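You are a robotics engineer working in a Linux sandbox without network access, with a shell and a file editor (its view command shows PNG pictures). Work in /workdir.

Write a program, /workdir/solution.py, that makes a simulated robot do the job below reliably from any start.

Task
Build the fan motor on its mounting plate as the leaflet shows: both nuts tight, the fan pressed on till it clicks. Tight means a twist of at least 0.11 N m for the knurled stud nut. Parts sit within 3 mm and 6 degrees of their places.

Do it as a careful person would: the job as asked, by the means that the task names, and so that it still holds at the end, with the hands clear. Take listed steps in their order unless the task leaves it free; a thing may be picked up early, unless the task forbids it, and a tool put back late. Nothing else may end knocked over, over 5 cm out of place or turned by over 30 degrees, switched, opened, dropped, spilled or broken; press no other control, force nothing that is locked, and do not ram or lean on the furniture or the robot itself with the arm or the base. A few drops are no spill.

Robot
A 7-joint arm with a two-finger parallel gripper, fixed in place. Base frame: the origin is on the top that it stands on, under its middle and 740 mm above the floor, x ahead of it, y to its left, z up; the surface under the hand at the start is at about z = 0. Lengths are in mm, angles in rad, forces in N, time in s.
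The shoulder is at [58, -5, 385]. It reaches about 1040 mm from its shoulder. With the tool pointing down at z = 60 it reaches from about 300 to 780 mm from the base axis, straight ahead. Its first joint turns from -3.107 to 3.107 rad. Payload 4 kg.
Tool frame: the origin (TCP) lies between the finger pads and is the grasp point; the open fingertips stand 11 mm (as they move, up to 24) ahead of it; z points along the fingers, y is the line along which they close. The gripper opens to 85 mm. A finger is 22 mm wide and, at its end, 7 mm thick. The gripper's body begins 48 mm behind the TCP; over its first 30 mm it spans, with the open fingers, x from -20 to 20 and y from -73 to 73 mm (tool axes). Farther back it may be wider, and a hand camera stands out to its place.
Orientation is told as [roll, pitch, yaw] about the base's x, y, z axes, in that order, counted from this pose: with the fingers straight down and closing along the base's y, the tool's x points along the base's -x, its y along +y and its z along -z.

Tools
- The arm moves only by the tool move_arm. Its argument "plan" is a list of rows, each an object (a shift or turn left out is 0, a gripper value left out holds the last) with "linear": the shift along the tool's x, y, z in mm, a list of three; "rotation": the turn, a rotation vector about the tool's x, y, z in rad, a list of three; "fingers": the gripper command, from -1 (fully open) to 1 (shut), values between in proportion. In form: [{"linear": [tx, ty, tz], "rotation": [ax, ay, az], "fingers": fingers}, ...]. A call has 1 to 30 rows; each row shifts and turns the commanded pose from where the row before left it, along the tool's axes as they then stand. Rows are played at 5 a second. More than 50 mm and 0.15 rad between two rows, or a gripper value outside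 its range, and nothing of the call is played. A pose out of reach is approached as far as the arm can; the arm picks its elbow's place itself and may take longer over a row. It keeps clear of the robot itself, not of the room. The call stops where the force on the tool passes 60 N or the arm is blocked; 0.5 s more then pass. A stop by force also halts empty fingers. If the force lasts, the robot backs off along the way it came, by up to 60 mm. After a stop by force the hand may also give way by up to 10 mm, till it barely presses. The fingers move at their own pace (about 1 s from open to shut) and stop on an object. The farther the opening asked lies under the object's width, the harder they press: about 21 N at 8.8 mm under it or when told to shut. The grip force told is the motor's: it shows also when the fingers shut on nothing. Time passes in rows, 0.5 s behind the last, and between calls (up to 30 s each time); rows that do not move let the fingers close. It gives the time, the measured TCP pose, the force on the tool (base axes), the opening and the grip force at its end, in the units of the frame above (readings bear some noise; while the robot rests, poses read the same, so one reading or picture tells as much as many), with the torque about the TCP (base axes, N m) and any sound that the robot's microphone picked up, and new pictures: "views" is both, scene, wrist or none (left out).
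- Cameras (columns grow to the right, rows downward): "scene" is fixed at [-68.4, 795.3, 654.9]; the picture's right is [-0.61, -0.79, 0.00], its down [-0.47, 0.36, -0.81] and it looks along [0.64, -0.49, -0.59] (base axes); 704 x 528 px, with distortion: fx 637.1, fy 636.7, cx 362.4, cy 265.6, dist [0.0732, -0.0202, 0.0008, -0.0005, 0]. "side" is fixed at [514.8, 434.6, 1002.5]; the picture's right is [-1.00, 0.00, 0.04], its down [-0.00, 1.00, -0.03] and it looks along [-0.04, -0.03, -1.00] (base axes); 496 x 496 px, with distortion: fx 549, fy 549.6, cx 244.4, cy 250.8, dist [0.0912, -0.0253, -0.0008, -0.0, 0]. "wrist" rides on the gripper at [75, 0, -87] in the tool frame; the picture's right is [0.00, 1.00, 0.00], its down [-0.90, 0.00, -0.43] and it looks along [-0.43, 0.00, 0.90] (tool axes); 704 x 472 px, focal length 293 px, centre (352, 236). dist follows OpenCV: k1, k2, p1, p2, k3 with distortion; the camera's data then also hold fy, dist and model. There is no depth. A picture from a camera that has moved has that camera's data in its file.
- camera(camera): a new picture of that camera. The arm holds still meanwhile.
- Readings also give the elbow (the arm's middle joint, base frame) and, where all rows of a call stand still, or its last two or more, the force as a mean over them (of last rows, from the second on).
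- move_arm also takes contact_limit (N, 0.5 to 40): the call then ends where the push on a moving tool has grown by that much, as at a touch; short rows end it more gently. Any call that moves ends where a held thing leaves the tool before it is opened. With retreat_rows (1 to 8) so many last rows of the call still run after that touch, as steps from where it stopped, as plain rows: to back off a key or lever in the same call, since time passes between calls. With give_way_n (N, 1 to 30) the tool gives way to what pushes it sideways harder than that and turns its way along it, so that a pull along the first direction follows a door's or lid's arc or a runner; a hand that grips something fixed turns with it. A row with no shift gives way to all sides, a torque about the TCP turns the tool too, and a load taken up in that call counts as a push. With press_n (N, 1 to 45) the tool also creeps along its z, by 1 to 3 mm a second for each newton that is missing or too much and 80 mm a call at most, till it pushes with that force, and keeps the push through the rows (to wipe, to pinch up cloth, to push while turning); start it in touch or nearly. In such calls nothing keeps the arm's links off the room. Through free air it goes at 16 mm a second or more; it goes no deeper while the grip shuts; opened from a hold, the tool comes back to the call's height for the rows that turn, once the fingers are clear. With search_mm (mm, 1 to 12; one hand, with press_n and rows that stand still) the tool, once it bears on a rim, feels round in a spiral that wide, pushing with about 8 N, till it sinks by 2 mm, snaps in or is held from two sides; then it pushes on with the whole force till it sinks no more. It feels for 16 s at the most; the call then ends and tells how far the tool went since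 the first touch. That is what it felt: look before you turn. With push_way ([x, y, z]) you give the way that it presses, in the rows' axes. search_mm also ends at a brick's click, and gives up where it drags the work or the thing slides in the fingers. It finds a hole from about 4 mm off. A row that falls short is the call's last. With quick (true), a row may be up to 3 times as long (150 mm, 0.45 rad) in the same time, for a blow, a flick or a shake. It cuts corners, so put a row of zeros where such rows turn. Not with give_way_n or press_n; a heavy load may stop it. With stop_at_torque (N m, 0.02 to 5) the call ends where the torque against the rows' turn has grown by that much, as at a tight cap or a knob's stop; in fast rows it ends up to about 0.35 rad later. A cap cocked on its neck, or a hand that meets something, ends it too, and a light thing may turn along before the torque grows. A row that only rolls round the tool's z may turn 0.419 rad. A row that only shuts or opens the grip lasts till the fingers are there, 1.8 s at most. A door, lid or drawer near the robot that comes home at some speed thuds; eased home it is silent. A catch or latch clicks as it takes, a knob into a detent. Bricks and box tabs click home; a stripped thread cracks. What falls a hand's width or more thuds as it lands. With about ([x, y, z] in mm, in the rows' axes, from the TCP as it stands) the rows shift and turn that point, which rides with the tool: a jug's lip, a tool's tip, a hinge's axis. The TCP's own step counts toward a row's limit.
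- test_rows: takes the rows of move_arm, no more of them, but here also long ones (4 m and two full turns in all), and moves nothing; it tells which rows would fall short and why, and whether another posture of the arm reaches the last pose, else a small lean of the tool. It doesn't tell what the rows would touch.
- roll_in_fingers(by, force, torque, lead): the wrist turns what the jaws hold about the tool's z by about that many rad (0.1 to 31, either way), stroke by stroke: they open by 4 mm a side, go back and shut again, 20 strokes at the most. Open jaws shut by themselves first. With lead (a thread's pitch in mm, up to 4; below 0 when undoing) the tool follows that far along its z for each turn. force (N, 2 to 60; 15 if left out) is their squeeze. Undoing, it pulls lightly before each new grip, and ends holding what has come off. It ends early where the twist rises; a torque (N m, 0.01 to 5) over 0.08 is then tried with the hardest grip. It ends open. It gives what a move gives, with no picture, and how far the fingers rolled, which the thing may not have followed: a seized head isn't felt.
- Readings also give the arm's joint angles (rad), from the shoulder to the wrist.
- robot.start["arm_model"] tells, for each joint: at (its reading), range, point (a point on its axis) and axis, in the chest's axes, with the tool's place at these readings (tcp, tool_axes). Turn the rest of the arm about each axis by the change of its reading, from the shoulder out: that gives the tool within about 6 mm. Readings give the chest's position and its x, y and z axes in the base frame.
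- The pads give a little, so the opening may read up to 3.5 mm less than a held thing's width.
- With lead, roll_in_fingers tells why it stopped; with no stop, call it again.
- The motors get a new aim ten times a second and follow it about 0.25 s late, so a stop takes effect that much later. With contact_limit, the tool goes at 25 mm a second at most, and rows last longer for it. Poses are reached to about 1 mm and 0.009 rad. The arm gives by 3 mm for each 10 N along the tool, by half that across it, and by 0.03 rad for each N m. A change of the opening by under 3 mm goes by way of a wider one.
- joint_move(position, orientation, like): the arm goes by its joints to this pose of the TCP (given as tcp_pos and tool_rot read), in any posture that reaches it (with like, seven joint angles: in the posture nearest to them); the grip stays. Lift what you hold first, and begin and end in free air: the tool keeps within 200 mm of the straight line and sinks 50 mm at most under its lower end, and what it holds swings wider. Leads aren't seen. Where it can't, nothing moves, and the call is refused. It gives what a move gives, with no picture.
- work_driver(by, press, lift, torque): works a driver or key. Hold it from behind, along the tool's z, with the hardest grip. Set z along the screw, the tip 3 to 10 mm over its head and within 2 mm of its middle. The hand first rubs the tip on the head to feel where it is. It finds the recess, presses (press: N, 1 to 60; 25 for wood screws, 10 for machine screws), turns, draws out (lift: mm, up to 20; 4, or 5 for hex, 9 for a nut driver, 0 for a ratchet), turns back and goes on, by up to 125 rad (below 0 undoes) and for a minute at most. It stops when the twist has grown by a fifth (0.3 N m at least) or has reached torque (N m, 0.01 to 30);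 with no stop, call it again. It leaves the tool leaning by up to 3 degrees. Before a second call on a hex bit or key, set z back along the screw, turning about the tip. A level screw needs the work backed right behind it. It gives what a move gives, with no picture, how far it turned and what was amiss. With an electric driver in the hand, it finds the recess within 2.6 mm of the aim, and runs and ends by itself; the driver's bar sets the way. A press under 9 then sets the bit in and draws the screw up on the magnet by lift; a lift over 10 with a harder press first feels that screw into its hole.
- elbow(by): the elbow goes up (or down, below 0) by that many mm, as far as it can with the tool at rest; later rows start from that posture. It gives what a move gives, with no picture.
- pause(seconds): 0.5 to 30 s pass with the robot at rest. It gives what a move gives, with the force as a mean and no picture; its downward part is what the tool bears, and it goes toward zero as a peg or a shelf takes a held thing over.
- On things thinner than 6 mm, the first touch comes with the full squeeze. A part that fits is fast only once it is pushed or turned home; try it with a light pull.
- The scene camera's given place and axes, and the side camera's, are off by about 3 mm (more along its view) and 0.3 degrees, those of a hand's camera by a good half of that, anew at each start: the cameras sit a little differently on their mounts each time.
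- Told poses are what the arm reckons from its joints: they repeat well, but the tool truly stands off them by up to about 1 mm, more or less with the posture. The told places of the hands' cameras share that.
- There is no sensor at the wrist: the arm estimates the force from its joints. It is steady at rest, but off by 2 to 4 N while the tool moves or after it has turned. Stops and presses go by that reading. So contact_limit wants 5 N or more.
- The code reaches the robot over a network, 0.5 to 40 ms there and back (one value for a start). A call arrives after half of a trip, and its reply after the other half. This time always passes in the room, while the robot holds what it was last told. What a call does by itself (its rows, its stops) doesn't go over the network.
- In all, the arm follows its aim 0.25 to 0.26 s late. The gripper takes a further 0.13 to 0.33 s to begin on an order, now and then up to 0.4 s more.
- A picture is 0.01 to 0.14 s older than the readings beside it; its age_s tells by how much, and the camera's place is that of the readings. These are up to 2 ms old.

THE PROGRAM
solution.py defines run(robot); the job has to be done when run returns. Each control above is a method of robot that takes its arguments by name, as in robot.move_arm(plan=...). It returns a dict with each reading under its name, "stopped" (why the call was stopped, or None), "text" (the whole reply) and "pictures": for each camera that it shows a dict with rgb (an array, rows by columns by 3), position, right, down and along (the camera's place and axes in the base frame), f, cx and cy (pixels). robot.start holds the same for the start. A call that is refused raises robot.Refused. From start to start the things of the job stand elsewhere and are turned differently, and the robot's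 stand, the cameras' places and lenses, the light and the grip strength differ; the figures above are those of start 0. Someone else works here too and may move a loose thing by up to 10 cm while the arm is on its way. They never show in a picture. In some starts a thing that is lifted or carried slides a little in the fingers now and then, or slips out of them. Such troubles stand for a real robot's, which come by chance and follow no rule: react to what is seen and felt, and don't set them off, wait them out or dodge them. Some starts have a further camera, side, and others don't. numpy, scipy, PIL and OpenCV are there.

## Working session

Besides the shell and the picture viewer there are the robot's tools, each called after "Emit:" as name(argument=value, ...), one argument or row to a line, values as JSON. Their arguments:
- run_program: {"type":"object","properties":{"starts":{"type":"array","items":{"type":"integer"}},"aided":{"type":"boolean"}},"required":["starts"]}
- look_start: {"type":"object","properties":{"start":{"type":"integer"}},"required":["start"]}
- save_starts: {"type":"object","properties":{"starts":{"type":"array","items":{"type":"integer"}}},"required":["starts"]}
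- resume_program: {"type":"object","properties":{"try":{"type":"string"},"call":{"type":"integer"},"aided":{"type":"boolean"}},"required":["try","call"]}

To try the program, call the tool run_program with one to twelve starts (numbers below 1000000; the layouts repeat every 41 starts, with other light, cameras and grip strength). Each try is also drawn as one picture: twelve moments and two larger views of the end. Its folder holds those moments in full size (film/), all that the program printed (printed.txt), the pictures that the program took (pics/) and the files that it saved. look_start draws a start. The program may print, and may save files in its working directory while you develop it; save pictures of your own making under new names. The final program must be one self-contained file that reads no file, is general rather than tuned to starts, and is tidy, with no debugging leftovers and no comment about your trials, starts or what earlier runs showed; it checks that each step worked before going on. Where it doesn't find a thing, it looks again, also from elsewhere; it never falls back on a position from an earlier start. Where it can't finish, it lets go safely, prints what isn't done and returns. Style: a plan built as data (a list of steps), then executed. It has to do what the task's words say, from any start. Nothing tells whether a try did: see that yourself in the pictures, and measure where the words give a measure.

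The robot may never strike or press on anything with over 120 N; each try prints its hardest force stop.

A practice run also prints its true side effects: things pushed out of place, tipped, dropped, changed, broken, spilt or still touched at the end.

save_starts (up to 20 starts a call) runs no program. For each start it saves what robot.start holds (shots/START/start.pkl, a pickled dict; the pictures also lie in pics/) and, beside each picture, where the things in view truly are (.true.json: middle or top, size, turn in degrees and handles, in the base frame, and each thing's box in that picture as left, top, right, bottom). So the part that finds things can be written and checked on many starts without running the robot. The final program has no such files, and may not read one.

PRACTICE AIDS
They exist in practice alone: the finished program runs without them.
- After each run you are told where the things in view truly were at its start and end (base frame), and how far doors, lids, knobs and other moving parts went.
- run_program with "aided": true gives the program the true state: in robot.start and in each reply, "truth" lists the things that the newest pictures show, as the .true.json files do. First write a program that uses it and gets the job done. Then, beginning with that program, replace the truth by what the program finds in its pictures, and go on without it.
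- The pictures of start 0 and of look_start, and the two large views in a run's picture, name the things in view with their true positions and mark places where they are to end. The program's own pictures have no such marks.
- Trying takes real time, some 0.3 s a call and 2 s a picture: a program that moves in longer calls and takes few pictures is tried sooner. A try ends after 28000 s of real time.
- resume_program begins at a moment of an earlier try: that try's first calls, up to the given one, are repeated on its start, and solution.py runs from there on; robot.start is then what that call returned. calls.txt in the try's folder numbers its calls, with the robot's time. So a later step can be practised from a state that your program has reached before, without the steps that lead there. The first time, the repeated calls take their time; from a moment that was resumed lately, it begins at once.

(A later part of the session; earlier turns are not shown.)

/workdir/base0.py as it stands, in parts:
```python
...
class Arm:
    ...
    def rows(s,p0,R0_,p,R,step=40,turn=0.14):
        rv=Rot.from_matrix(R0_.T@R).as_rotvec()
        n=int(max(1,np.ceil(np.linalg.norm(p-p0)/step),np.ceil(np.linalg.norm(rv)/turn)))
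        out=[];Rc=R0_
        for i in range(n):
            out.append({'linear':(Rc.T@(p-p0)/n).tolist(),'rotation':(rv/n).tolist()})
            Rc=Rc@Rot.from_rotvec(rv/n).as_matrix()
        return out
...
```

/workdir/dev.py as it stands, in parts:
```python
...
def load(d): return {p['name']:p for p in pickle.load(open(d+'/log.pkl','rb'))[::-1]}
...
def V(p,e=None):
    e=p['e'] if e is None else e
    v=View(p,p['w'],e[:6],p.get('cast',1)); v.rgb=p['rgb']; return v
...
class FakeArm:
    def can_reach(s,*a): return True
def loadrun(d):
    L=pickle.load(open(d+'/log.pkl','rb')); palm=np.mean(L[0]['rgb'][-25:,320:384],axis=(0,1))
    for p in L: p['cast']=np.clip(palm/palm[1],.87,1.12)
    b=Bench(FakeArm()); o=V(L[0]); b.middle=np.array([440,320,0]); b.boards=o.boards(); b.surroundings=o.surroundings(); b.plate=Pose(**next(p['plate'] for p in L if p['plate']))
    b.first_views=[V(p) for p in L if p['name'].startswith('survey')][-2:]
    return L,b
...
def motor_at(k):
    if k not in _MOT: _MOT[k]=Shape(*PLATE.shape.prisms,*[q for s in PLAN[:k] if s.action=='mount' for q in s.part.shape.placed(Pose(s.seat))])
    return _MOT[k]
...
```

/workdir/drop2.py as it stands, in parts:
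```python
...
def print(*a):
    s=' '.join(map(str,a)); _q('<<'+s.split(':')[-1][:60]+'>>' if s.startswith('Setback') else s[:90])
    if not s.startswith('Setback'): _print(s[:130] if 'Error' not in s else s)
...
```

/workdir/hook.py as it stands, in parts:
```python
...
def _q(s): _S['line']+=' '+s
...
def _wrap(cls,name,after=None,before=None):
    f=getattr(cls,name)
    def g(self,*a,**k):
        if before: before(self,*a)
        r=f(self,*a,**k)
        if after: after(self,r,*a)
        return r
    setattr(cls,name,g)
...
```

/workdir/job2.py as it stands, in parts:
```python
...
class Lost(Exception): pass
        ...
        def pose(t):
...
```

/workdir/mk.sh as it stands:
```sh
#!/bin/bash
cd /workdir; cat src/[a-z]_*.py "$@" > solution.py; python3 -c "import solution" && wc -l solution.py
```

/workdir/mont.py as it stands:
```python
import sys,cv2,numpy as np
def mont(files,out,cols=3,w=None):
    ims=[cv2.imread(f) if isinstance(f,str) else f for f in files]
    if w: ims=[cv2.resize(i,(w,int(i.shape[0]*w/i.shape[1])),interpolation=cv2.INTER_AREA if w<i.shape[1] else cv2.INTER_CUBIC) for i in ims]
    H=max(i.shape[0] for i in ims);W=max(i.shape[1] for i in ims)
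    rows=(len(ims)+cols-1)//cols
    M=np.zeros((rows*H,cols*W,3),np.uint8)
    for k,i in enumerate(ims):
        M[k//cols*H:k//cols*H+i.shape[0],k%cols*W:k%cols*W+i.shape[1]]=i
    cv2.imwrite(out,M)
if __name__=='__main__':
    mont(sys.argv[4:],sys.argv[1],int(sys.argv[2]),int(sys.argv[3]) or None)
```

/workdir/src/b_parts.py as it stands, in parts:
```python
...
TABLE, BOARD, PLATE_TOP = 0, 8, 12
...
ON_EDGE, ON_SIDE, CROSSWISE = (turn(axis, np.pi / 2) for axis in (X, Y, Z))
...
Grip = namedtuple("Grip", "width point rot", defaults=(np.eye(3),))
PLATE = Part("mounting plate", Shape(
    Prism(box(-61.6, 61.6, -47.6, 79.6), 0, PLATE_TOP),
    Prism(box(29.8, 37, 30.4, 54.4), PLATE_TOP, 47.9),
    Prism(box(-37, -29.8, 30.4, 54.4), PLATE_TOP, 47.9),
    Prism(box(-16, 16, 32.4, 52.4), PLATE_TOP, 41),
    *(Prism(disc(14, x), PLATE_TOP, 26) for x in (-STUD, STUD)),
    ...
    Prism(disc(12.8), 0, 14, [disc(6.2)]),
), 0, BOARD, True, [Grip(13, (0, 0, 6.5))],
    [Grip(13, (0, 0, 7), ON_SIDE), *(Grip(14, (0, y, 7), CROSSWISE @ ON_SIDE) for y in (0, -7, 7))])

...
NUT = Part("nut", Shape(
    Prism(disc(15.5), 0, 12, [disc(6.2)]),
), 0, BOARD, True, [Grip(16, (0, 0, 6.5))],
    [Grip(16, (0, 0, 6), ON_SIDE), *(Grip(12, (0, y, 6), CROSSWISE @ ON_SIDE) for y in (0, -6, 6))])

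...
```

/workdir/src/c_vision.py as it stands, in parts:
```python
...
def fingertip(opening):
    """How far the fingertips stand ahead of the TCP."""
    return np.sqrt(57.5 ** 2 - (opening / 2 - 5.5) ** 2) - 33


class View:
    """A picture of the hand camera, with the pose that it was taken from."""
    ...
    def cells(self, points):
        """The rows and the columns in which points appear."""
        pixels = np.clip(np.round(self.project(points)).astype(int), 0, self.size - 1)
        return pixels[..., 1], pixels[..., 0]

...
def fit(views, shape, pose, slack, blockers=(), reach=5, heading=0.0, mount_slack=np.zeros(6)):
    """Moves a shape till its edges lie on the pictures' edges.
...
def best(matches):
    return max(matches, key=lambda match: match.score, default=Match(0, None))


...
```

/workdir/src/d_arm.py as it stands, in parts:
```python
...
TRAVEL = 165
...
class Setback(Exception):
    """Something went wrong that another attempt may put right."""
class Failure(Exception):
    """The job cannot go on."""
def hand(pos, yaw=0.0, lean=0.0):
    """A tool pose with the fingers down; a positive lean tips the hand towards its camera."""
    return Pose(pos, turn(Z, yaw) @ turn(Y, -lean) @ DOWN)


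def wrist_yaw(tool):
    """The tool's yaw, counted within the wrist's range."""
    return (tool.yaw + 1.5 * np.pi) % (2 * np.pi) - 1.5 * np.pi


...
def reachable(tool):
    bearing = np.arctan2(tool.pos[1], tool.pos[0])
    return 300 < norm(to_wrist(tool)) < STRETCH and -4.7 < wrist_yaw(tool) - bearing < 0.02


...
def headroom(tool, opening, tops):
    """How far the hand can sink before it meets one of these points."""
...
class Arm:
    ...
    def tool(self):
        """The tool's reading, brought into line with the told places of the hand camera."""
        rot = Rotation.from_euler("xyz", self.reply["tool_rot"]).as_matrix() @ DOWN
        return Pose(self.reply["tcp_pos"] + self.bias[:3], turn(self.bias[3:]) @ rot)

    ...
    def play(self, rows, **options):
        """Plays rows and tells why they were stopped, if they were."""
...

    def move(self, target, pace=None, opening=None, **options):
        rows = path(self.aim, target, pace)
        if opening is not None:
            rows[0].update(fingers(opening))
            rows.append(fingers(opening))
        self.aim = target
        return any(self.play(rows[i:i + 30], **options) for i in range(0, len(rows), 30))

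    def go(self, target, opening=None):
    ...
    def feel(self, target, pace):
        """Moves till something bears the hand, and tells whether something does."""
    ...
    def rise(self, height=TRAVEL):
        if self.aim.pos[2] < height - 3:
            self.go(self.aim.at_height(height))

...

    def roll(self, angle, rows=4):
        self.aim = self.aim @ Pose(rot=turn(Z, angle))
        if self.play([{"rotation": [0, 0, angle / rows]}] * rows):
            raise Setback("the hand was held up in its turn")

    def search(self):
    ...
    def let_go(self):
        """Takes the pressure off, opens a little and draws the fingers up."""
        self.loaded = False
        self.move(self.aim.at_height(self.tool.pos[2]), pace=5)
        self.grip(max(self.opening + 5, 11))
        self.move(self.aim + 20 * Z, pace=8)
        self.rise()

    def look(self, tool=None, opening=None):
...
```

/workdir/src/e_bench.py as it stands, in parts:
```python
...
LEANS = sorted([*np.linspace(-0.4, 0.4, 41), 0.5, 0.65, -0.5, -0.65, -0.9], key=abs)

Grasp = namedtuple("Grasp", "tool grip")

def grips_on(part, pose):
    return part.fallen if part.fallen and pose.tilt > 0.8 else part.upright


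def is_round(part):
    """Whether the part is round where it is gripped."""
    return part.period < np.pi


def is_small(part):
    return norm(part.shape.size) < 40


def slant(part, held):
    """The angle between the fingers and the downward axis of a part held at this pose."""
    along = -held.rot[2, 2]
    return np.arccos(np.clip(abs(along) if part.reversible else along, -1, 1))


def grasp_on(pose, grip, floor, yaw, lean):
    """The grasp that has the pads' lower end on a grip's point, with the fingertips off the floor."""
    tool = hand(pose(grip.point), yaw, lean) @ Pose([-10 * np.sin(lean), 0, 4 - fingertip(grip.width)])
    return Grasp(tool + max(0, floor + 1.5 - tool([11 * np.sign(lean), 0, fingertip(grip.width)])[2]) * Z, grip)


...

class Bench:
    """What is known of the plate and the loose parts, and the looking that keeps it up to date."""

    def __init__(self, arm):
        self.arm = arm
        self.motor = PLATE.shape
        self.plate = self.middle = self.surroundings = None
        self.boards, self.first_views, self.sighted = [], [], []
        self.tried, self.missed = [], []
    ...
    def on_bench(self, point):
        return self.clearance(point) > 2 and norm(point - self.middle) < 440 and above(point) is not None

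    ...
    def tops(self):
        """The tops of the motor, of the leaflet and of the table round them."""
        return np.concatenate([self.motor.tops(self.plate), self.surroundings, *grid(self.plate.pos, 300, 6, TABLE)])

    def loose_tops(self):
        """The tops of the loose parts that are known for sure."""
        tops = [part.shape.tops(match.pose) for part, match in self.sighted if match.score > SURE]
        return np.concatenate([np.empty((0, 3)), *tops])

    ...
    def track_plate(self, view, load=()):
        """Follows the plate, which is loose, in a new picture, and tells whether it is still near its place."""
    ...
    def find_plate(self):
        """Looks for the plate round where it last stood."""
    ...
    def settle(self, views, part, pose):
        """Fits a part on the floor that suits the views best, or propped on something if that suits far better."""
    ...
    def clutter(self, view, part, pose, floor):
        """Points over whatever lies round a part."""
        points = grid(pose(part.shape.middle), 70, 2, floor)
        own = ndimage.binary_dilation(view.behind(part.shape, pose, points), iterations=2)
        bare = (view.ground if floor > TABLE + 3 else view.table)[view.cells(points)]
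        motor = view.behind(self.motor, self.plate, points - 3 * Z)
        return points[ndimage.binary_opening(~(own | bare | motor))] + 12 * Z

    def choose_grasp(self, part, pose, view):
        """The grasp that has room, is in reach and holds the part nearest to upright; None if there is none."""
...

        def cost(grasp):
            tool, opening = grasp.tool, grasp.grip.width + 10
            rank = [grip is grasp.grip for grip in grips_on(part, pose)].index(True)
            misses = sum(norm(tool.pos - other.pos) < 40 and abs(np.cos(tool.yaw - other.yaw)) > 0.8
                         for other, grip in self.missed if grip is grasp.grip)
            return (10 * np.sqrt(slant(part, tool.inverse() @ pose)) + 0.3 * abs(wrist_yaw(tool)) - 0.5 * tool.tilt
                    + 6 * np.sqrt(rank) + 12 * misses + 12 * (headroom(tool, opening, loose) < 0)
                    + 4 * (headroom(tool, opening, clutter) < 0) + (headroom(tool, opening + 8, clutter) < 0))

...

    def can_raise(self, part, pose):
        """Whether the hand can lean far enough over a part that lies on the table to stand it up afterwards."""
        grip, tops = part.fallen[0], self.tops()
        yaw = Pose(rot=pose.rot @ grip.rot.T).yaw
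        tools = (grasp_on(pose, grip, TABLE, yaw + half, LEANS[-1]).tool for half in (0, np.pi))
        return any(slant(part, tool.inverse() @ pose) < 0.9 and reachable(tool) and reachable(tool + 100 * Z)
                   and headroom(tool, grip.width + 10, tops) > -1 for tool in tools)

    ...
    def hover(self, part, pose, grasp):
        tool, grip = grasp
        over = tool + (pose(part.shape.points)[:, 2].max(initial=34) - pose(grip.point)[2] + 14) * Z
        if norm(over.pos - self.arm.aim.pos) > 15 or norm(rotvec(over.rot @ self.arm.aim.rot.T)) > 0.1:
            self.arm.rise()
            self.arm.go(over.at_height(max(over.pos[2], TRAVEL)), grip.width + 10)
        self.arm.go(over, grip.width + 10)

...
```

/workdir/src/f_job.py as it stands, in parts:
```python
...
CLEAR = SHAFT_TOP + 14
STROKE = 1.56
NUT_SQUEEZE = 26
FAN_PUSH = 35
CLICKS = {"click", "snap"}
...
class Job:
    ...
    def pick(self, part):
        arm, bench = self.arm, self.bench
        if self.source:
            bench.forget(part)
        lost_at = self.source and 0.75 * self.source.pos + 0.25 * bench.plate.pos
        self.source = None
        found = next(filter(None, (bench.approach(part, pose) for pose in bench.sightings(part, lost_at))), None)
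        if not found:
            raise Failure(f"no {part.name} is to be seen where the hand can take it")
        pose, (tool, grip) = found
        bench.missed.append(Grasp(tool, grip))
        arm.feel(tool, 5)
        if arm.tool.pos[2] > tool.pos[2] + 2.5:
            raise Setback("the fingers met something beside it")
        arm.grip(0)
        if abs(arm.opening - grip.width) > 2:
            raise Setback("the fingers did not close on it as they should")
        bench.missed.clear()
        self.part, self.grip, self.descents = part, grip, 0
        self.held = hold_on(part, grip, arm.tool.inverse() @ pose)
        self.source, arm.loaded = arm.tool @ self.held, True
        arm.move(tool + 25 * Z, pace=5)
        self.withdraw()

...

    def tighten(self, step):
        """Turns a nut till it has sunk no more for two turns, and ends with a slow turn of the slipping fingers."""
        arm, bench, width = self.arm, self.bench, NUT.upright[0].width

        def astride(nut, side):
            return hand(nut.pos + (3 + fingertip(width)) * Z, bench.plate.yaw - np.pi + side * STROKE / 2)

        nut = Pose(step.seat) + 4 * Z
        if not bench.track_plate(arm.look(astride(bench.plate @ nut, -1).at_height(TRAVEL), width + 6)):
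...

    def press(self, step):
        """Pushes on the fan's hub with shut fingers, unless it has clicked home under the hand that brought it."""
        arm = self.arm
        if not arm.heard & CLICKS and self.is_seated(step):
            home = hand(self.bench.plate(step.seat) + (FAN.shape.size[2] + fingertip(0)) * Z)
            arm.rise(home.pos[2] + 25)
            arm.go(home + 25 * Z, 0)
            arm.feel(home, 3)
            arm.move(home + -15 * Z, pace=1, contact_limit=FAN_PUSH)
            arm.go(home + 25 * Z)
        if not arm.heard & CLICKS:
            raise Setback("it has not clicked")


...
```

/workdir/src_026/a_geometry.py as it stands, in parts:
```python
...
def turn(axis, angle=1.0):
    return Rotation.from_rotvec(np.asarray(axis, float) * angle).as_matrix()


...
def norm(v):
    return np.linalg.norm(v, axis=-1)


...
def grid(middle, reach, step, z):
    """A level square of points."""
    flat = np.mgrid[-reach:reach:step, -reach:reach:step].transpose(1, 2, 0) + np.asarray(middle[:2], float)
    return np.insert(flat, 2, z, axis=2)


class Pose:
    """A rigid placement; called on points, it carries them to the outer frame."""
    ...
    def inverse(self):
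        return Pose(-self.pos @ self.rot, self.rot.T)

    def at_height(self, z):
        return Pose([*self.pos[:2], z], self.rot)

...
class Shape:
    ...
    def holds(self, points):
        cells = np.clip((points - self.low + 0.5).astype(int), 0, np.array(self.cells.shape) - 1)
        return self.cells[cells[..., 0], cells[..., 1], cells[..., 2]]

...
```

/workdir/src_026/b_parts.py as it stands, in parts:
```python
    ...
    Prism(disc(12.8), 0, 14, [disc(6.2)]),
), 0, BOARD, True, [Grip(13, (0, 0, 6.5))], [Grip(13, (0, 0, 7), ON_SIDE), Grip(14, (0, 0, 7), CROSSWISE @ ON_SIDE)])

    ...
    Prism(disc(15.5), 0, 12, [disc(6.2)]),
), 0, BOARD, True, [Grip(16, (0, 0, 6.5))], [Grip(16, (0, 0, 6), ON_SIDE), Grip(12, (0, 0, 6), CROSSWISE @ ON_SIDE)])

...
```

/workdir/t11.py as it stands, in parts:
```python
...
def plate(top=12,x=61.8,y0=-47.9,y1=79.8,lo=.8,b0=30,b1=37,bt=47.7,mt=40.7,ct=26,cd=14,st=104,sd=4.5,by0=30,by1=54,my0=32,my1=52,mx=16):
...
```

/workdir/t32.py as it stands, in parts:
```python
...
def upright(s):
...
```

```bash
cd /workdir
cat > exp_tw5.py <<'E'
import numpy as np, pickle
def run(robot):
    S=dict(r=robot.start)
    def do(plan,**k):
        S['r']=r=robot.move_arm(plan=plan,**k)
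        if 'heard' in r['text'] or r['stopped']: print('!',r['stopped'],r['text'].split('heard')[1:][:1])
        return r
    def roll(a,n=1,**k): return do([{'rotation':[0,0,a/n]}]*n,**k)
    def grip(w): return do([{'fingers':float(np.clip(1-2*w/85,-1,1))}])
    def to(a): return roll(S['r']['tool_rot'][2]%(2*np.pi)-(np.pi-a),5)
    def z(d): return do([{'linear':[0,0,-d/3]}]*3)
    def yaw():
        r=robot.camera(camera='wrist'); y=[t['yaw'] for t in r['truth'] if 'nut' in t['name'] and t['centre'][2]>80]; p=[t['yaw'] for t in r['truth'] if 'plate' in t['name']][0]
        return int((y[0]-(p%360-180)+155+260)%360-260) if y else None
    print('start',yaw())
    for calls,strokes in ((1,6),(3,2),(6,1)):
        t=S['r']['clock']
        for k in range(strokes):
            to(-0.78); grip(0)
            for c in range(calls): roll(1.56/calls,30)
            grip(22)
        print('calls',calls,'yaw',yaw(),'t',round(S['r']['clock']-t))
    z(10.5); grip(8)
    for press in (20,30,45,45):
        to(-0.78); z0=S['r']['tcp_pos'][2]
        r=do([{}]*8,press_n=press); print(r['tcp_pos'],r['ft_force'],r['grip_width'])
        r=roll(1.56,12,press_n=press); print(r['tcp_pos'],r['ft_force'],r['torque'],r['grip_width'])
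        for _ in range(3): z(max(z0-S['r']['tcp_pos'][2],0)+0.3*max(S['r']['ft_force'][2]-4,0))
        print('press',press,yaw(),S['r']['tcp_pos'])
    robot.move_arm(plan=[{'linear':[0,0,-25]}]*2)
E
cp exp_tw5.py solution.py
```

```text
(no output)
```

Emit:
resume_program(
  try="029_start100",
  call=461,
  aided=true,
)

```text
start 100: the program ran to its end; ended at 901 s after 80 calls; force stops 0; side effects: none; picture: runs/034_start100/film.png
truly, at the start (base frame, mm): bearing bracket middle [686.0, 361.0, 19.0], turned 177.0 degrees; bearing bracket middle [582.0, 366.0, 19.0], turned 177.0 degrees; stud spacer middle [305.0, 327.0, 15.0], turned -155.0 degrees; stud spacer middle [267.0, 310.0, 15.0], turned -155.0 degrees; stud spacer middle [285.0, 370.0, 15.0], turned -155.0 degrees; stud spacer middle [247.0, 352.0, 15.0], turned -155.0 degrees; laminated motor frame middle [679.0, 271.0, 17.0], turned 177.0 degrees; field coil middle [579.0, 275.0, 24.0], turned -177.0 degrees; rotor middle [134.0, 368.0, 63.0], turned -155.0 degrees; knurled stud nut middle [251.0, 420.0, 14.0], turned -155.0 degrees; knurled stud nut middle [204.0, 398.0, 14.0], turned -155.0 degrees; fan middle [178.0, 291.0, 21.0], turned -155.0 degrees; rotor board middle [209.0, 343.0, 12.0], turned -155.0 degrees
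truly, at the end (base frame, mm): bearing bracket middle [440.0, 305.0, 84.0], turned -180.0 degrees; bearing bracket middle [440.0, 305.0, 30.0], turned -180.0 degrees; stud spacer middle [469.0, 305.0, 73.0], turned -155.0 degrees; stud spacer middle [411.0, 305.0, 41.0], turned -154.0 degrees; stud spacer middle [411.0, 305.0, 73.0], turned -161.0 degrees; laminated motor frame middle [440.0, 320.0, 57.0], turned -180.0 degrees; field coil middle [440.0, 346.0, 57.0], turned 180.0 degrees; rotor middle [440.0, 304.0, 73.0], turned -151.0 degrees; knurled stud nut middle [469.0, 304.0, 94.0], turned -180.0 degrees; knurled stud nut middle [204.0, 398.0, 14.0], turned -155.0 degrees; fan middle [178.0, 291.0, 21.0], turned -155.0 degrees; motor mounting plate middle [440.0, 320.0, 52.0], turned 180.0 degrees; core board middle [631.0, 307.0, 8.0], turned 177.0 degrees; motor leaflet middle [427.0, 59.0, 133.0], turned 172.0 degrees; rotor board middle [209.0, 344.0, 12.0], turned -155.0 degrees
start -12
calls 1 yaw -16 t 63
calls 3 yaw -20 t 47
calls 6 yaw -22 t 43
[470.2, 304.3, 123.8] [-7.2, -5.1, 20.0] 7.4
[475.0, 300.9, 124.0] [1.9, -7.3, 19.6] [-0.03, 0.21, 0.41] 8.6
press 20 -22 [469.4, 303.9, 127.8]
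[470.0, 304.3, 123.9] [-9.8, -8.1, 30.5] 7.4
[477.4, 299.2, 123.9] [0.4, -12.4, 30.2] [-0.16, 0.12, 0.29] 9.4
press 30 -22 [469.0, 304.3, 128.5]
[469.9, 304.9, 123.7] [-13.6, -8.6, 44.7] 7.4
[479.2, 298.3, 123.6] [-0.7, -16.4, 47.4] [-0.14, 0.59, 0.55] 10.1
press 45 -24 [469.8, 304.2, 128.0]
[470.1, 304.6, 123.6] [-12.5, -11.9, 46.6] 7.4
[478.8, 298.4, 123.8] [-0.2, -16.2, 44.2] [-0.29, 0.39, 0.38] 10.1
press 45 -25 [469.0, 304.2, 129.4]
```

```bash
cd /workdir && cat > exp_tw6.py <<'E'
import numpy as np, pickle
def run(robot):
    S=dict(r=robot.start)
    SKIP=('clock','tcp_pos','ft_force','joint','elbow','chest')
    def do(plan,**k):
        S['r']=r=robot.move_arm(plan=plan,**k)
        if 'heard' in r['text']: print('!',r['stopped'],r['text'].split('heard')[1:][:1])
        return r
    def roll(a,n=1,**k): return do([{'rotation':[0,0,a/n]}]*n,**k)
    def grip(w): return do([{'fingers':float(np.clip(1-2*w/85,-1,1))}])
    def to(a): return roll(S['r']['tool_rot'][2]%(2*np.pi)-(np.pi-a),5)
    def yaw():
        r=robot.camera(camera='wrist'); y=[t['yaw'] for t in r['truth'] if 'nut' in t['name'] and t['centre'][2]>80]; p=[t['yaw'] for t in r['truth'] if 'plate' in t['name']][0]
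        return int((y[0]-(p%360-180)+155+260)%360-260) if y else None
    print('start',yaw())
    t=S['r']['clock']
    for k in range(12):
        to(-0.78); grip(40); do([{'fingers':1},{}]+[{'rotation':[0,0,.39]}]*4); grip(22)
    print('closing while rolling',yaw(),round(S['r']['clock']-t)); t=S['r']['clock']
    for k in range(12):
        to(-0.78); grip(0); roll(1.56,4,quick=True); grip(22)
    print('quick',yaw(),round(S['r']['clock']-t)); t=S['r']['clock']
    for k in range(2):
        to(-0.78); grip(0)
        for c in range(3): roll(0.52,30)
        grip(22)
    print('slow',yaw(),round(S['r']['clock']-t)); t=S['r']['clock']
    for T in (0.13,0.2,0.3):
        to(0)
        S['r']=r=robot.roll_in_fingers(by=0.5,force=60,torque=T,lead=0.8)
        print(T,[x for x in r['text'].split('\n') if not x.startswith(SKIP)],yaw(),round(r['clock']-t)); t=r['clock']
    T={0:0.06,16:0.14}; out=[]
    for rep in range(120):
        for pinch in T:
            to(np.random.uniform(-.4,0)); robot.pause(seconds=0.6)
            if pinch: grip(0)
            fired=bool(roll(0.4,2,stop_at_torque=T[pinch])['stopped'])
            if pinch: grip(22)
            out.append((pinch,T[pinch])); T[pinch]=max(0.02,T[pinch]+(0.012 if fired else -0.012))
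    o=np.array(out); print([o[o[:,0]==p,1].mean().round(3) for p in T],yaw())
    robot.move_arm(plan=[{'linear':[0,0,-25]}]*2)
E
cp exp_tw6.py solution.py
```

```text
(no output)
```

Emit:
resume_program(
  try="029_start100",
  call=461,
  aided=true,
)

```text
start 100: the program ran to its end; ended at 2062 s after 1083 calls; force stops 0; side effects: none; picture: runs/035_start100/film.png
truly, at the start (base frame, mm): bearing bracket middle [686.0, 361.0, 19.0], turned 177.0 degrees; bearing bracket middle [582.0, 366.0, 19.0], turned 177.0 degrees; stud spacer middle [305.0, 327.0, 15.0], turned -155.0 degrees; stud spacer middle [267.0, 310.0, 15.0], turned -155.0 degrees; stud spacer middle [285.0, 370.0, 15.0], turned -155.0 degrees; stud spacer middle [247.0, 352.0, 15.0], turned -155.0 degrees; laminated motor frame middle [679.0, 271.0, 17.0], turned 177.0 degrees; field coil middle [579.0, 275.0, 24.0], turned -177.0 degrees; rotor middle [134.0, 368.0, 63.0], turned -155.0 degrees; knurled stud nut middle [251.0, 420.0, 14.0], turned -155.0 degrees; knurled stud nut middle [204.0, 398.0, 14.0], turned -155.0 degrees; fan middle [178.0, 291.0, 21.0], turned -155.0 degrees; rotor board middle [209.0, 343.0, 12.0], turned -155.0 degrees
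truly, at the end (base frame, mm): bearing bracket middle [440.0, 304.0, 84.0], turned 179.0 degrees; bearing bracket middle [440.0, 304.0, 30.0], turned 180.0 degrees; stud spacer middle [469.0, 304.0, 41.0], turned -157.0 degrees; stud spacer middle [469.0, 304.0, 73.0], turned -155.0 degrees; stud spacer middle [411.0, 304.0, 41.0], turned -154.0 degrees; stud spacer middle [411.0, 304.0, 73.0], turned -161.0 degrees; laminated motor frame middle [440.0, 319.0, 57.0], turned 180.0 degrees; field coil middle [440.0, 346.0, 57.0], turned 180.0 degrees; rotor middle [440.0, 304.0, 73.0], turned -151.0 degrees; knurled stud nut middle [469.0, 304.0, 94.0], turned 179.0 degrees; knurled stud nut middle [204.0, 398.0, 14.0], turned -155.0 degrees; fan middle [178.0, 291.0, 21.0], turned -155.0 degrees; motor mounting plate middle [440.0, 320.0, 52.0], turned 180.0 degrees; core board middle [631.0, 307.0, 8.0], turned 177.0 degrees; motor leaflet middle [427.0, 59.0, 133.0], turned 172.0 degrees; rotor board middle [209.0, 344.0, 12.0], turned -155.0 degrees
start -12
closing while rolling -15 82
quick -18 70
slow -21 47
0.13 ['tool_rot: [-0.002, 0.0, 2.641]', 'mean force: [-0.6, -0.22, 2.09]', 'torque: [0.08, 0.03, 0.03]', 'grip_width: 24.2', 'finger_force: 0.1', 'fingers rolled: 0.506', 'strokes: 1'] -21 8
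0.2 ['tool_rot: [-0.003, -0.002, 2.646]', 'mean force: [-1.86, -0.99, 2.55]', 'torque: [0.22, -0.3, 0.24]', 'grip_width: 24.2', 'finger_force: 0.1', 'fingers rolled: 0.506', 'strokes: 1'] -21 8
0.3 ['tool_rot: [-0.005, 0.0, 2.639]', 'mean force: [-1.59, -0.28, 0.68]', 'torque: [0.17, -0.22, 0.38]', 'grip_width: 24.2', 'finger_force: 0.0', 'fingers rolled: 0.506', 'strokes: 1'] -21 8
[np.float64(0.069), np.float64(0.176)] -26
```

```bash
cd /workdir && cp -r src src_028
python - <<'E'
import re
def sub(f,a,b):
    s=open(f).read(); assert s.count(a)==1,(f,a,s.count(a)); open(f,'w').write(s.replace(a,b))
f='src/d_arm.py'
sub(f,'''    def move(self, target, pace=None, opening=None, **options):
''','''    def play_all(self, rows, **options):
        return any(self.play(rows[i:i + 30], **options) for i in range(0, len(rows), 30))

    def move(self, target, pace=None, opening=None, **options):
''')
sub(f,'''        self.aim = target
        return any(self.play(rows[i:i + 30], **options) for i in range(0, len(rows), 30))
''','''        self.aim = target
        return self.play_all(rows, **options)
''')
sub(f,'''    def roll(self, angle, rows=4):
        self.aim = self.aim @ Pose(rot=turn(Z, angle))
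        if self.play([{"rotation": [0, 0, angle / rows]}] * rows):
            raise Setback("the hand was held up in its turn")
''','''    def roll(self, angle, rows=4, **stop):
        """Turns the hand about its own axis, and tells whether it came to the stop asked for."""
        self.aim = self.aim @ Pose(rot=turn(Z, angle))
        stopped = self.play_all([{"rotation": [0, 0, angle / rows]}] * rows, **stop)
        if "crack" in self.heard:
            raise Failure("the thread has stripped")
        if stopped and not stop:
            raise Setback("the hand was held up in its turn")
        return stopped
''')
f='src/f_job.py'
s=open(f).read()
a=s.index('    def tighten(self, step):'); b=s.index('    def press(self, step):')
s=s[:a]+'''    def watch_nut(self, step):
        """Brings the open fingers round a nut, then yields its height over its seat each time a stroke may begin."""
        arm, bench = self.arm, self.bench

        def astride(nut, side):
            return hand(nut.pos + (3 + fingertip(NUT_WIDTH)) * Z, bench.plate.yaw - np.pi + side * STROKE / 2)

        nut = Pose(step.seat) + 4 * Z
        if not bench.track_plate(arm.look(astride(bench.plate @ nut, -1).at_height(TRAVEL), NUT_GAP)):
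            bench.find_plate()
            raise Setback("the plate had to be found again")
        nut = bench.plate @ nut
        if arm.feel(astride(nut, -1), 5):
            raise Setback("the fingers met something beside it")
        while True:
            views = [arm.look(astride(nut, side)) for side in (-1, 1)]
            score, nut = best(fit(views, NUT.shape, nut + lift * Z, [2, 2, 2, 0, 0, 0], [(PLATE.shape, bench.plate)])
                              for lift in (1, -0.5, -2, -3.5))
            if score < 0.35:
                raise Setback("it is not to be seen on its stud")
            yield nut.pos[2] - bench.plate(step.seat)[2]

    def run_down(self, watch):
        """Gives a nut whole turns till it is on its seat and has sunk no more for two of them."""
        arm, heights = self.arm, []
        for height in islice(watch, 14):
            heights.append(height)
            if len(heights) > 2 and heights[-3] - height < 0.6 and height < 2:
                return
            for stroke in range(4):
                if stroke:
                    arm.roll(-STROKE)
                arm.grip(0)
                arm.roll(STROKE)
                arm.grip(NUT_GAP)
        raise Failure("the nut does not run down its stud")

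    def tighten(self, step):
        """Runs a nut down and draws it up in slow strokes of the hardest grip: the weaker that is, the more of them.

        Each begins with a jerk that feels the twist. As that reading is noisy, half of them must reach TIGHT.
        """
        arm, watch, felt = self.arm, self.watch_nut(step), []
        self.run_down(watch)
        while len(felt) < 24:
            arm.grip(0)
            strokes = max(4, 22 - arm.reply["finger_force"] / 2)
            felt.append(arm.roll(JERK, rows=2, stop_at_torque=TIGHT))
            arm.roll(STROKE - JERK, rows=120)
            arm.grip(NUT_GAP)
            if len(felt) >= strokes and np.mean(felt) >= 0.5:
                return arm.rise()
            next(watch)
        raise Failure("the nut does not come tight")

'''+s[b:]
s=s.replace('''STROKE = 1.56
NUT_SQUEEZE = 26
''','''STROKE, JERK = 1.56, 0.4
NUT_WIDTH = NUT.upright[0].width
NUT_GAP = NUT_WIDTH + 6
TIGHT = 0.115
''')
open(f,'w').write(s)
sub(f,'''        arm.feel(tool, 5)
        if arm.tool.pos[2] > tool.pos[2] + 2.5:
            raise Setback("the fingers met something beside it")
''','''        arm.feel(tool, 5)
        if arm.tool.pos[2] > tool.pos[2] + 2.5:
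            if arm.tool(fingertip(arm.opening) * Z)[2] > pose(part.shape.points)[:, 2].max() - 3:
                raise Setback("the fingers met something beside it")
            arm.move(arm.aim + 1.2 * Z)
''')
f='src/b_parts.py'
sub(f,'''), 0, BOARD, True, [Grip(13, (0, 0, 6.5))],
    [Grip(13, (0, 0, 7), ON_SIDE), *(Grip(14, (0, y, 7), CROSSWISE @ ON_SIDE) for y in (0, -7, 7))])''','''), 0, BOARD, True, [Grip(13, (0, 0, 6.5))], [Grip(13, (0, 0, 7), ON_SIDE), Grip(14, (0, 0, 7), CROSSWISE @ ON_SIDE)])''')
sub(f,'''), 0, BOARD, True, [Grip(16, (0, 0, 6.5))],
    [Grip(16, (0, 0, 6), ON_SIDE), *(Grip(12, (0, y, 6), CROSSWISE @ ON_SIDE) for y in (0, -6, 6))])''','''), 0, BOARD, True, [Grip(16, (0, 0, 6.5))], [Grip(16, (0, 0, 6), ON_SIDE), Grip(12, (0, 0, 6), CROSSWISE @ ON_SIDE)])''')
E
cat src/c_vision.py | sed -n 1,125p; cat drop2.py t29.py dev.py
```

```text
# ---------------------------------------------------------------- seeing

CAMERA = Pose([75.05, 0, -87.35], turn(Y, -0.4447) @ turn(Z, np.pi / 2))


def fingertip(opening):
    """How far the fingertips stand ahead of the TCP."""
    return np.sqrt(57.5 ** 2 - (opening / 2 - 5.5) ** 2) - 33


class View:
    """A picture of the hand camera, with the pose that it was taken from."""

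    def __init__(self, picture, opening=85, mount_error=np.zeros(6), cast=1):
        axes = np.array([picture["right"], picture["down"], picture["along"]], float).T
        self.told = Pose(picture["position"], turn(rotvec(axes)))
        self.tool, self.opening = self.told @ CAMERA.inverse(), opening
        self.correct(mount_error)
        self.focal = picture["f"]
        self.centre = np.array([picture["cx"], picture["cy"]]) - 0.5
        rgb = cv2.GaussianBlur(np.asarray(picture["rgb"], np.float32), (0, 0), 0.7)
        grey = rgb.mean(2, keepdims=True)
        self.image = grey + 2.5 * (rgb - grey)
        self.size = np.array(rgb.shape[1::-1])
        red, green, blue = (cv2.GaussianBlur(rgb, (0, 0), 0.7) / cast).transpose(2, 0, 1)
        self.board = (blue > 1.35 * red + 4) & (blue > 1.24 * green + 2)
        self.table = (green > 1.09 * red + 1) & (green > 0.98 * blue) & (blue > 0.97 * red)
        self.ground = self.board | self.table

    def correct(self, mount_error):
        self.mount_error = mount_error
        self.camera = self.told @ Pose(mount_error[:3], turn(mount_error[3:]))

    def project(self, points):
        seen = self.camera.inverse()(points)
        return self.centre + self.focal * seen[..., :2] / np.maximum(seen[..., 2:], 1)

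    def on_plane(self, pixels, z):
        flat = (np.asarray(pixels) - self.centre) / self.focal
        rays = flat @ self.camera.rot[:, :2].T + self.camera.rot[:, 2]
        return self.camera.pos + rays * (z - self.camera.pos[2]) / np.minimum(rays[..., 2:], -0.01)

    def shows(self, points):
        """Which points are in the picture and not behind the gripper."""
        pixels = self.project(points)
        shown = ((pixels > 4) & (pixels < self.size - 5)).all(-1)
        to_tool = self.tool.inverse()
        eye = to_tool(self.camera.pos)
        rays = to_tool(points) - eye
        for x in (13, 0, -13):
            share = (x - eye[0]) / np.minimum(rays[..., 0], -1e-6)
            y, z = eye[1] + share * rays[..., 1], eye[2] + share * rays[..., 2]
            finger = (abs(y) > self.opening / 2 - 1) & (z < fingertip(self.opening) + 3)
            shown &= ~((share < 1) & (finger | (z < -35)))
        return shown

    def behind(self, shape, pose, points):
        """Which points a shape hides."""
        inside = pose.inverse()
        return shape.hides(inside(np.reshape(points, (-1, 3))), inside(self.camera.pos)).reshape(np.shape(points)[:-1])

    def cells(self, points):
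        """The rows and the columns in which points appear."""
        pixels = np.clip(np.round(self.project(points)).astype(int), 0, self.size - 1)
        return pixels[..., 1], pixels[..., 0]

    def silhouette(self, shape, pose):
        mask = np.zeros(self.ground.shape, np.uint8)
        for prism in shape.placed(pose):
            low, high = (np.int32(16 * self.project(prism.pose(np.insert(prism.outline, 2, z, axis=1))))
                         for z in (prism.low, prism.high))
            for face in (low, high, *np.stack([low, high, np.roll(high, 1, 0), np.roll(low, 1, 0)], 1)):
                cv2.fillPoly(mask, [face], 1, shift=4)
        return mask

    def boards(self):
        """The middles of the blue boards on which the parts are laid out."""
        floor = grid((400, 0), 700, 4, BOARD)
        labels, count = ndimage.label(ndimage.binary_closing(self.board[self.cells(floor)], np.ones((9, 9))))
        patches = (floor[labels == label] for label in range(1, count + 1))
        return [patch.mean(0) for patch in patches if 500 < len(patch) < 3500]

    def surroundings(self):
        """Points of a steep bank that stands in for the leaflet and all else that isn't bench."""
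        floor = grid(self.camera.pos, 500, 6, TABLE)
        other = ndimage.binary_opening(~self.ground[self.cells(floor)], np.ones((3, 3)))
        labels, _ = ndimage.label(other)
        other &= np.bincount(labels.ravel())[labels] > 1500
        other = ndimage.binary_fill_holes(other)
        floor[..., 2] = np.minimum(12 * ndimage.distance_transform_edt(other), 280)
        return floor[other]

    def edges(self, shape, pose, blockers=(), rough=False):
        """The shape's visible edge points, their pixels and the edges' normals in the picture."""
        points, tangents = shape.outline(pose, self.camera.pos, rough)
        if not rough:
            keep = self.shows(points)
            for blocker in blockers:
                keep &= ~self.behind(*blocker, points + Z)
            points, tangents = points[keep], tangents[keep]
        pixels = self.project(points)
        return points, pixels, unit(self.project(points + 0.1 * tangents) - pixels)[:, ::-1] * [1, -1]

    def nearest_edges(self, pixels, normals, reach):
        """How far along each normal the picture has an edge, and how strong that is."""
        steps = np.arange(-reach - 1, reach + 1.01, 0.5)
        profile = 0
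        for side in (-1, 0, 1):
            at = np.float32((pixels + side * normals[:, ::-1] * [1, -1])[:, None] + steps[:, None] * normals[:, None])
            profile = profile + cv2.remap(self.image, at, None, cv2.INTER_CUBIC, borderMode=cv2.BORDER_REPLICATE) / 3
        slope, steps = norm(profile[:, 2:] - profile[:, :-2]), steps[2:-2]
        before, here, after = slope[:, :-2], slope[:, 1:-1], slope[:, 2:]
        strength = np.where((here >= before) & (here > after), here, 0)
        offset = steps + np.clip(0.25 * (before - after) / np.minimum(before - 2 * here + after, -1e-6), -0.5, 0.5)
        best = np.arange(len(pixels)), np.argmax(np.sqrt(strength) * np.exp(-(steps / reach) ** 2), 1)
        return offset[best], strength[best]

    @cached_property
    def directions(self):
        """For each pixel, twice its edge's direction as a complex number no longer than 1."""
        slope = (cv2.Sobel(self.image, -1, 1, 0) + 1j * cv2.Sobel(self.image, -1, 0, 1)) / 8
        return ((slope ** 2).sum(2) / ((abs(slope) ** 2).sum(2) + 100)).astype(np.complex64)

    def likeness(self, shape, pose, shifts=((0, 0),)):
        """How well the picture's edge directions agree with a shape's, for each shift in pixels."""

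_D=dict(left=None,done=set(),rng=None)
_DROP=dict(bracket=.45,spacer=.3,frame=.5,coil=.5,rotor=.7,nut=.7,fan=1)
_play=Arm.play
def _dplay(self,rows,**o):
    job=_S['job']
    if _D['rng'] is None: _D['rng']=np.random.default_rng([int(abs(x)*10) for x in self.robot.start['tcp_pos']]+[_SEED])
    rng=_D['rng']
    if self.loaded and _S['tag'] not in _D['done']:
        _D['done'].add(_S['tag'])
        if rng.random()<_DROP[job.part.name.split()[-1]]: _D['left']=rng.uniform(40,340)
    if not self.loaded: _D['left']=None
    if self.loaded and _D['left'] is not None and not o:
        d=np.cumsum([norm(r.get('linear',[0,0,0])) for r in rows])
        if d[-1]<_D['left']: _D['left']-=d[-1]
        else:
            k=int(np.searchsorted(d,_D['left'])); _D['left']=None; self.loaded=False
            rows=[dict(r) for r in rows[:k+2]]; rows[max(k-3,0)].update(fingers(self.opening+8))
            _play(self,rows); self.aim=self.tool; _q('DROP%s'%self.tool.pos.astype(int))
            raise Setback('dropped')
    return _play(self,rows,**o)
Arm.play=_dplay
Job.tighten=lambda s,step:None
_print=print
def print(*a):
    s=' '.join(map(str,a)); _q('<<'+s.split(':')[-1][:60]+'>>' if s.startswith('Setback') else s[:90])
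    if not s.startswith('Setback'): _print(s[:130] if 'Error' not in s else s)
_SEED=2
from dev import *
from multiprocessing import Pool
def f(a):
    d,num=a; L,b=loadrun('runs/'+d); p=L[num]; k=stepno(p); part=PLAN[k].part; b.motor=motor_at(k); b.plate=Pose(**p['plate']); v=V(p); n=part.name.split()[-1]
    t0=time.time(); b.note([v],part,[part.upright[0],*part.fallen[:1]],.35); out=[]; t1=time.time()-t0
    S=[m for q,m in b.sighted]; b.sighted=[]
    for m in S[:4]:
        e=min((m.pose(part.shape.middle)-t['centre'] for t in truth(p,n)),key=norm,default=np.ones(3)*999)
        g=norm(e)<15 and b.choose_grasp(part,m.pose,v)
        out.append('%.2f T%d %s %s'%(m.score,np.degrees(m.pose.tilt),e.astype(int),g and (g.grip.width,round(wrist_yaw(g.tool),1).item(),round(np.pi-g.tool.tilt,2).item())))
    return d,p['name'],round(t1),out
if __name__=='__main__':
    for r in Pool(2).map(f,[(f'{sys.argv[1]}_start'+a.split(':')[0],int(a.split(':')[1])) for a in sys.argv[2:]]): print(*r)
import os; os.environ['OPENBLAS_NUM_THREADS']='1'
import pickle,glob,time,sys
for f in sorted(glob.glob('/workdir/src/[a-z]_*.py')): exec(compile(open(f).read(),f,'exec'))
from mont import mont
PLAN=PLAN[1:]
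np.set_printoptions(precision=2,suppress=True,linewidth=200)
def load(d): return {p['name']:p for p in pickle.load(open(d+'/log.pkl','rb'))[::-1]}
RUNS=sorted(glob.glob('/workdir/runs/014_*'))+[f'/workdir/runs/013_start{s}' for s in (1,3,8,12)]
CAL=pickle.load(open('/workdir/cal.pkl','rb'))
def truth(p,n): return [t for t in p['truth'] if n in t['name'] and ('board' in n or 'board' not in t['name'])]
PN=dict(bracket=BRACKET,spacer=SPACER,frame=FRAME,coil=COIL,rotor=ROTOR,nut=NUT,fan=FAN,plate=PLATE)
def tpose(t,n):
    R=turn(Z,np.radians(t['yaw']+180)); return Pose(np.array([*t['centre'][:2],t['foot_top_z'][0]])+R@{'fan':[2,0,0],'frame':[0,-15.9,0],'plate':[0,-16,0]}.get(n,[0,0,0]),R)
def V(p,e=None):
    e=p['e'] if e is None else e
    v=View(p,p['w'],e[:6],p.get('cast',1)); v.rgb=p['rgb']; return v
def draw(v,items,k=1,box=None):
    im=cv2.resize(np.ascontiguousarray(v.rgb[:,:,::-1]),None,fx=k,fy=k,interpolation=cv2.INTER_CUBIC)
    for it in items:
        for u in v.edges(*it)[1]: cv2.circle(im,tuple(np.int32(((u+.5)*k-.5)*8)),6,(0,0,255),-1,cv2.LINE_AA,3)
    if box is not None:
        c=np.clip(v.project(box[0]),box[1],v.size-box[1]).astype(int); im=im[(c[1]-box[1])*k:(c[1]+box[1])*k,(c[0]-box[1])*k:(c[0]+box[1])*k]
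    return im

class FakeArm:
    def can_reach(s,*a): return True
def loadrun(d):
    L=pickle.load(open(d+'/log.pkl','rb')); palm=np.mean(L[0]['rgb'][-25:,320:384],axis=(0,1))
    for p in L: p['cast']=np.clip(palm/palm[1],.87,1.12)
    b=Bench(FakeArm()); o=V(L[0]); b.middle=np.array([440,320,0]); b.boards=o.boards(); b.surroundings=o.surroundings(); b.plate=Pose(**next(p['plate'] for p in L if p['plate']))
    b.first_views=[V(p) for p in L if p['name'].startswith('survey')][-2:]
    return L,b
_MOT={}
def motor_at(k):
    if k not in _MOT: _MOT[k]=Shape(*PLATE.shape.prisms,*[q for s in PLAN[:k] if s.action=='mount' for q in s.part.shape.placed(Pose(s.seat))])
    return _MOT[k]
def stepno(p):
    m=re.match(r'\d+',p['name']); return int(m[0]) if m and '_' in p['name'] else 0
```

```bash
cd /workdir && python - <<'E'
def sub(f,a,b):
    s=open(f).read(); assert s.count(a)==1,(f,a,s.count(a)); open(f,'w').write(s.replace(a,b))
f='src/f_job.py'
sub(f,'''strokes = max(4, 22 - arm.reply["finger_force"] / 2)''','''strokes = max(6, round(22 - arm.reply["finger_force"] / 2))''')
sub(f,'''np.mean(felt) >= 0.5''','''np.mean(felt[-strokes:]) >= 0.5''')
sub(f,'''        pose, (tool, grip) = found
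        bench.missed.append(Grasp(tool, grip))
''','''        pose, (tool, grip, _) = found
        bench.missed.append((tool, grip))
''')
f='src/e_bench.py'
sub(f,'''Grasp = namedtuple("Grasp", "tool grip")''','''# offset: how far the part lies from the middle of the pads' width
Grasp = namedtuple("Grasp", "tool grip offset")''')
s=open(f).read()
a=s.index('def grasp_on('); b=s.index('class Bench:')
s=s[:a]+'''def grasp_on(pose, grip, floor, yaw, lean, offset=0):
    """The grasp that has the pads' lower end on a grip's point, with the fingertips off the floor."""
    tip = fingertip(grip.width)
    tool = hand(pose(grip.point), yaw, lean) @ Pose([offset - 10 * np.sin(lean), 0, 4 - tip])
    return Grasp(tool + max(0, floor + 1.5 - tool([11 * np.sign(lean), 0, tip])[2]) * Z, grip, offset)


def grasps_on(part, pose, floor):
    """All grasps on a part that are within reach; a small part may also be taken with the pads' edge."""
    grips = grips_on(part, pose)
    yaws = np.arange(0, 6.28, np.pi / 12 if is_round(part) and grips is part.upright else np.pi)
    ways = [*product(LEANS, [0]), *product((0, 0.15, -0.15), (-7, 7) * bool(is_small(part)))]
    grasps = (grasp_on(pose, grip, floor, yaw + Pose(rot=pose.rot @ grip.rot.T).yaw, lean, offset)
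              for grip, yaw, (lean, offset) in product(grips, yaws, ways))
    return [grasp for grasp in grasps if reachable(grasp.tool)]


'''+s[b:]
open(f,'w').write(s)
E
grep -n "choose_grasp" -A 22 src/e_bench.py | sed -n 1,24p >/dev/null; cat runs/02[69]_start*/sum.txt | grep tighten | python -c "
import sys,re,numpy as np
D=[];L=[]
for l in sys.stdin:
    h=np.array([float(x) for x in re.findall(r'([0-9.]+)/\d+/',l)]); D+=list(h[:5]-h[2:7]); L+=list(h[6:]-88)
print(len(D),np.mean(D),np.std(D),np.sort(D)[:5],np.min(L),np.max(L))"; grep -h "DROP" runs/02[1-5]_start*/sum.txt | grep -E "spacer|nut" | wc -l; grep -h -A2 "DROP" runs/025_start*/sum.txt | grep -E "spacer|nut" | grep "T90" | cut -c1-170 | head -12
```

```text
140 1.5766428571428572 0.27469102308460136 [0.76 0.92 0.95 0.98 1.05] -0.480000000000004 1.3700000000000045
37
```

```bash
cd /workdir && python - <<'E'
def sub(f,a,b):
    s=open(f).read(); assert s.count(a)==1,(f,a,s.count(a)); open(f,'w').write(s.replace(a,b))
f='src/e_bench.py'
s=open(f).read()
a=s.index('        def cost(grasp):'); b=s.index('    def can_raise(')
s=s[:a]+'''        def awkwardness(grasp):
            tool = grasp.tool
            rank = [grip is grasp.grip for grip in grips_on(part, pose)].index(True)
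            misses = sum(norm(tool.pos - other.pos) < 40 and abs(np.cos(tool.yaw - other.yaw)) > 0.8
                         for other, grip in self.missed if grip is grasp.grip)
            return (10 * np.sqrt(slant(part, tool.inverse() @ pose)) + 0.3 * abs(wrist_yaw(tool)) - 0.5 * tool.tilt
                    + 6 * np.sqrt(rank) + 12 * misses + 2 * bool(grasp.offset))

        def crowding(tool, opening):
            if headroom(tool, opening, fixed) < -1:
                return np.inf
            return (12 * (headroom(tool, opening, loose) < 0) + 4 * (headroom(tool, opening, clutter) < 0)
                    + (headroom(tool, opening + 8, clutter) < 0))

        chosen, least = None, np.inf
        for grasp in sorted(grasps_on(part, pose, floor), key=awkwardness):
            if awkwardness(grasp) >= least:
                break
            cost = awkwardness(grasp) + crowding(grasp.tool, grasp.grip.width + 10)
            if cost < least and self.arm.can_reach(grasp.tool + 100 * Z, grasp.tool):
                chosen, least = grasp, cost
        return chosen

'''+s[b:]
open(f,'w').write(s)
sub(f,'''        tool, grip = grasp
''','''        tool, grip, _ = grasp
''')
E
cat > t44.py <<'E'
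from dev import *
import json
from PIL import Image
D='runs/028_start100/pics/'
L,b=loadrun('runs/029_start100'); e=L[-1]['e']
def pic(n,w):
    p=json.load(open(f'{D}{n:03d}_wrist.json')); p['rgb']=np.array(Image.open(f'{D}{n:03d}_wrist.png'))[...,:3]; p.update(w=w,e=e,cast=L[0]['cast']); return V(p)
b.motor=motor_at(7); vs=[pic(265,85),pic(263,85)]
s,pose=b.settle(vs,SPACER,Pose([341,325,0])); print(s,pose.pos)
t=time.time(); g=b.choose_grasp(SPACER,pose,vs[-1]); print(g.tool.pos,g.tool.yaw,np.pi-g.tool.tilt,g.offset,time.time()-t)
cl=b.clutter(vs[-1],SPACER,pose,0); im=np.full((560,560,3),255,np.uint8)
px=lambda q:tuple(np.int32((q[:2]-pose.pos[:2])*4+280))
for q in cl: cv2.circle(im,px(q),3,(255,0,0),-1)
cv2.circle(im,px(pose.pos),26,(0,0,0),1)
for sg in (1,-1): cv2.polylines(im,[np.int32([px(g.tool([x,sg*y,24])) for x,y in box(-11,11,11.5,18.5)])],True,(0,0,255))
cv2.imwrite('v/g.png',im)
E
python t44.py
```

```text
0.8409010191464675 [340.16 324.92   0.  ]
[346.92 326.73  26.99] 0.26179938779914946 0.0 -7 0.8332793712615967
```

View /workdir/v/g.png

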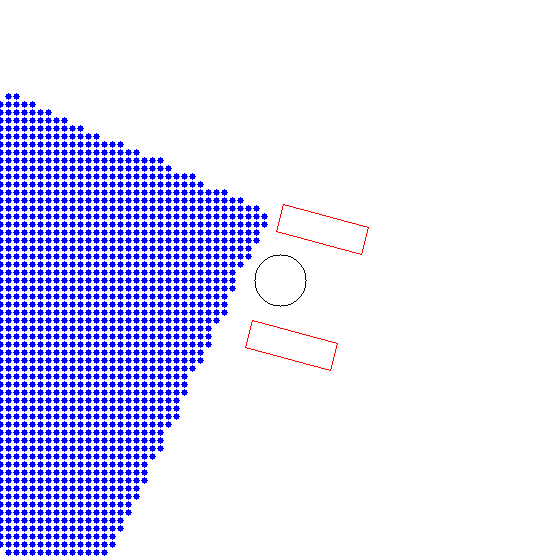

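```bash
cd /workdir && cat > edge.py <<'E'

_D=dict(done=set(),rng=None)
_pick=Job.pick
def _epick(self,part):
    _pick(self,part)
    arm,b=self.arm,self.bench
    if _D['rng'] is None: _D['rng']=np.random.default_rng([int(abs(x)*10) for x in arm.robot.start['tcp_pos']]+[_SEED])
    rng=_D['rng']
    if not is_small(part) or _S['tag'] in _D['done']: return
    _D['done'].add(_S['tag'])
    p=_LOG[0]; o=View(p,85,arm.mount_error,arm.cast)
    G=grid(b.plate.pos,240,1,BOARD); solid=ndimage.binary_fill_holes(ndimage.binary_closing(o.board[o.cells(G)],np.ones((9,9))))
    pl=PLATE.shape.holds(b.plate.inverse()(G)); d=ndimage.distance_transform_edt(~(solid|pl))
    r=part.shape.size[0]/2; tip=rng.random()<0.4; want=rng.uniform(1,3) if tip else r+rng.uniform(1.5,4)
    C=G[abs(d-want)<.5]; tops=np.concatenate([b.tops(),b.loose_tops()])
    for c in rng.permutation(C)[:200]:
        t=hand([*c[:2],0],arm.tool.yaw); t=Pose(t.pos,arm.tool.rot); t=t+(np.array([*c[:2],15 if tip else 12])-(t@self.held).pos)
        if abs(c[1]-b.plate.pos[1])<90 and reachable(t) and headroom(t,30,tops)>0 and b.on_bench(c): break
    arm.go(t.at_height(arm.aim.pos[2])); arm.go(t+10*Z); arm.feel(t,5); arm.let_go(); _q('PUT%d%s'%(tip,c[:2].astype(int)))
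    self.source=Pose(c)
    raise Setback('put')
Job.pick=_epick
Job.tighten=lambda s,step:None
_wrap(Bench,'approach',lambda j,r,*a:r and _q('g%d/%d/%.2f'%(r[1].grip.width,r[1].offset,np.pi-r[1].tool.tilt)))
_print=print
def print(*a):
    s=' '.join(map(str,a)); _q('<<'+s.split(':')[-1][:60]+'>>' if s.startswith('Setback') else s[:90])
    if not s.startswith('Setback'): _print(s[:130] if 'Error' not in s else s)
_SEED=1
PLAN=PLAN[:-2]
E
./mk.sh hook.py edge.py
```

```text
1397 solution.py
```

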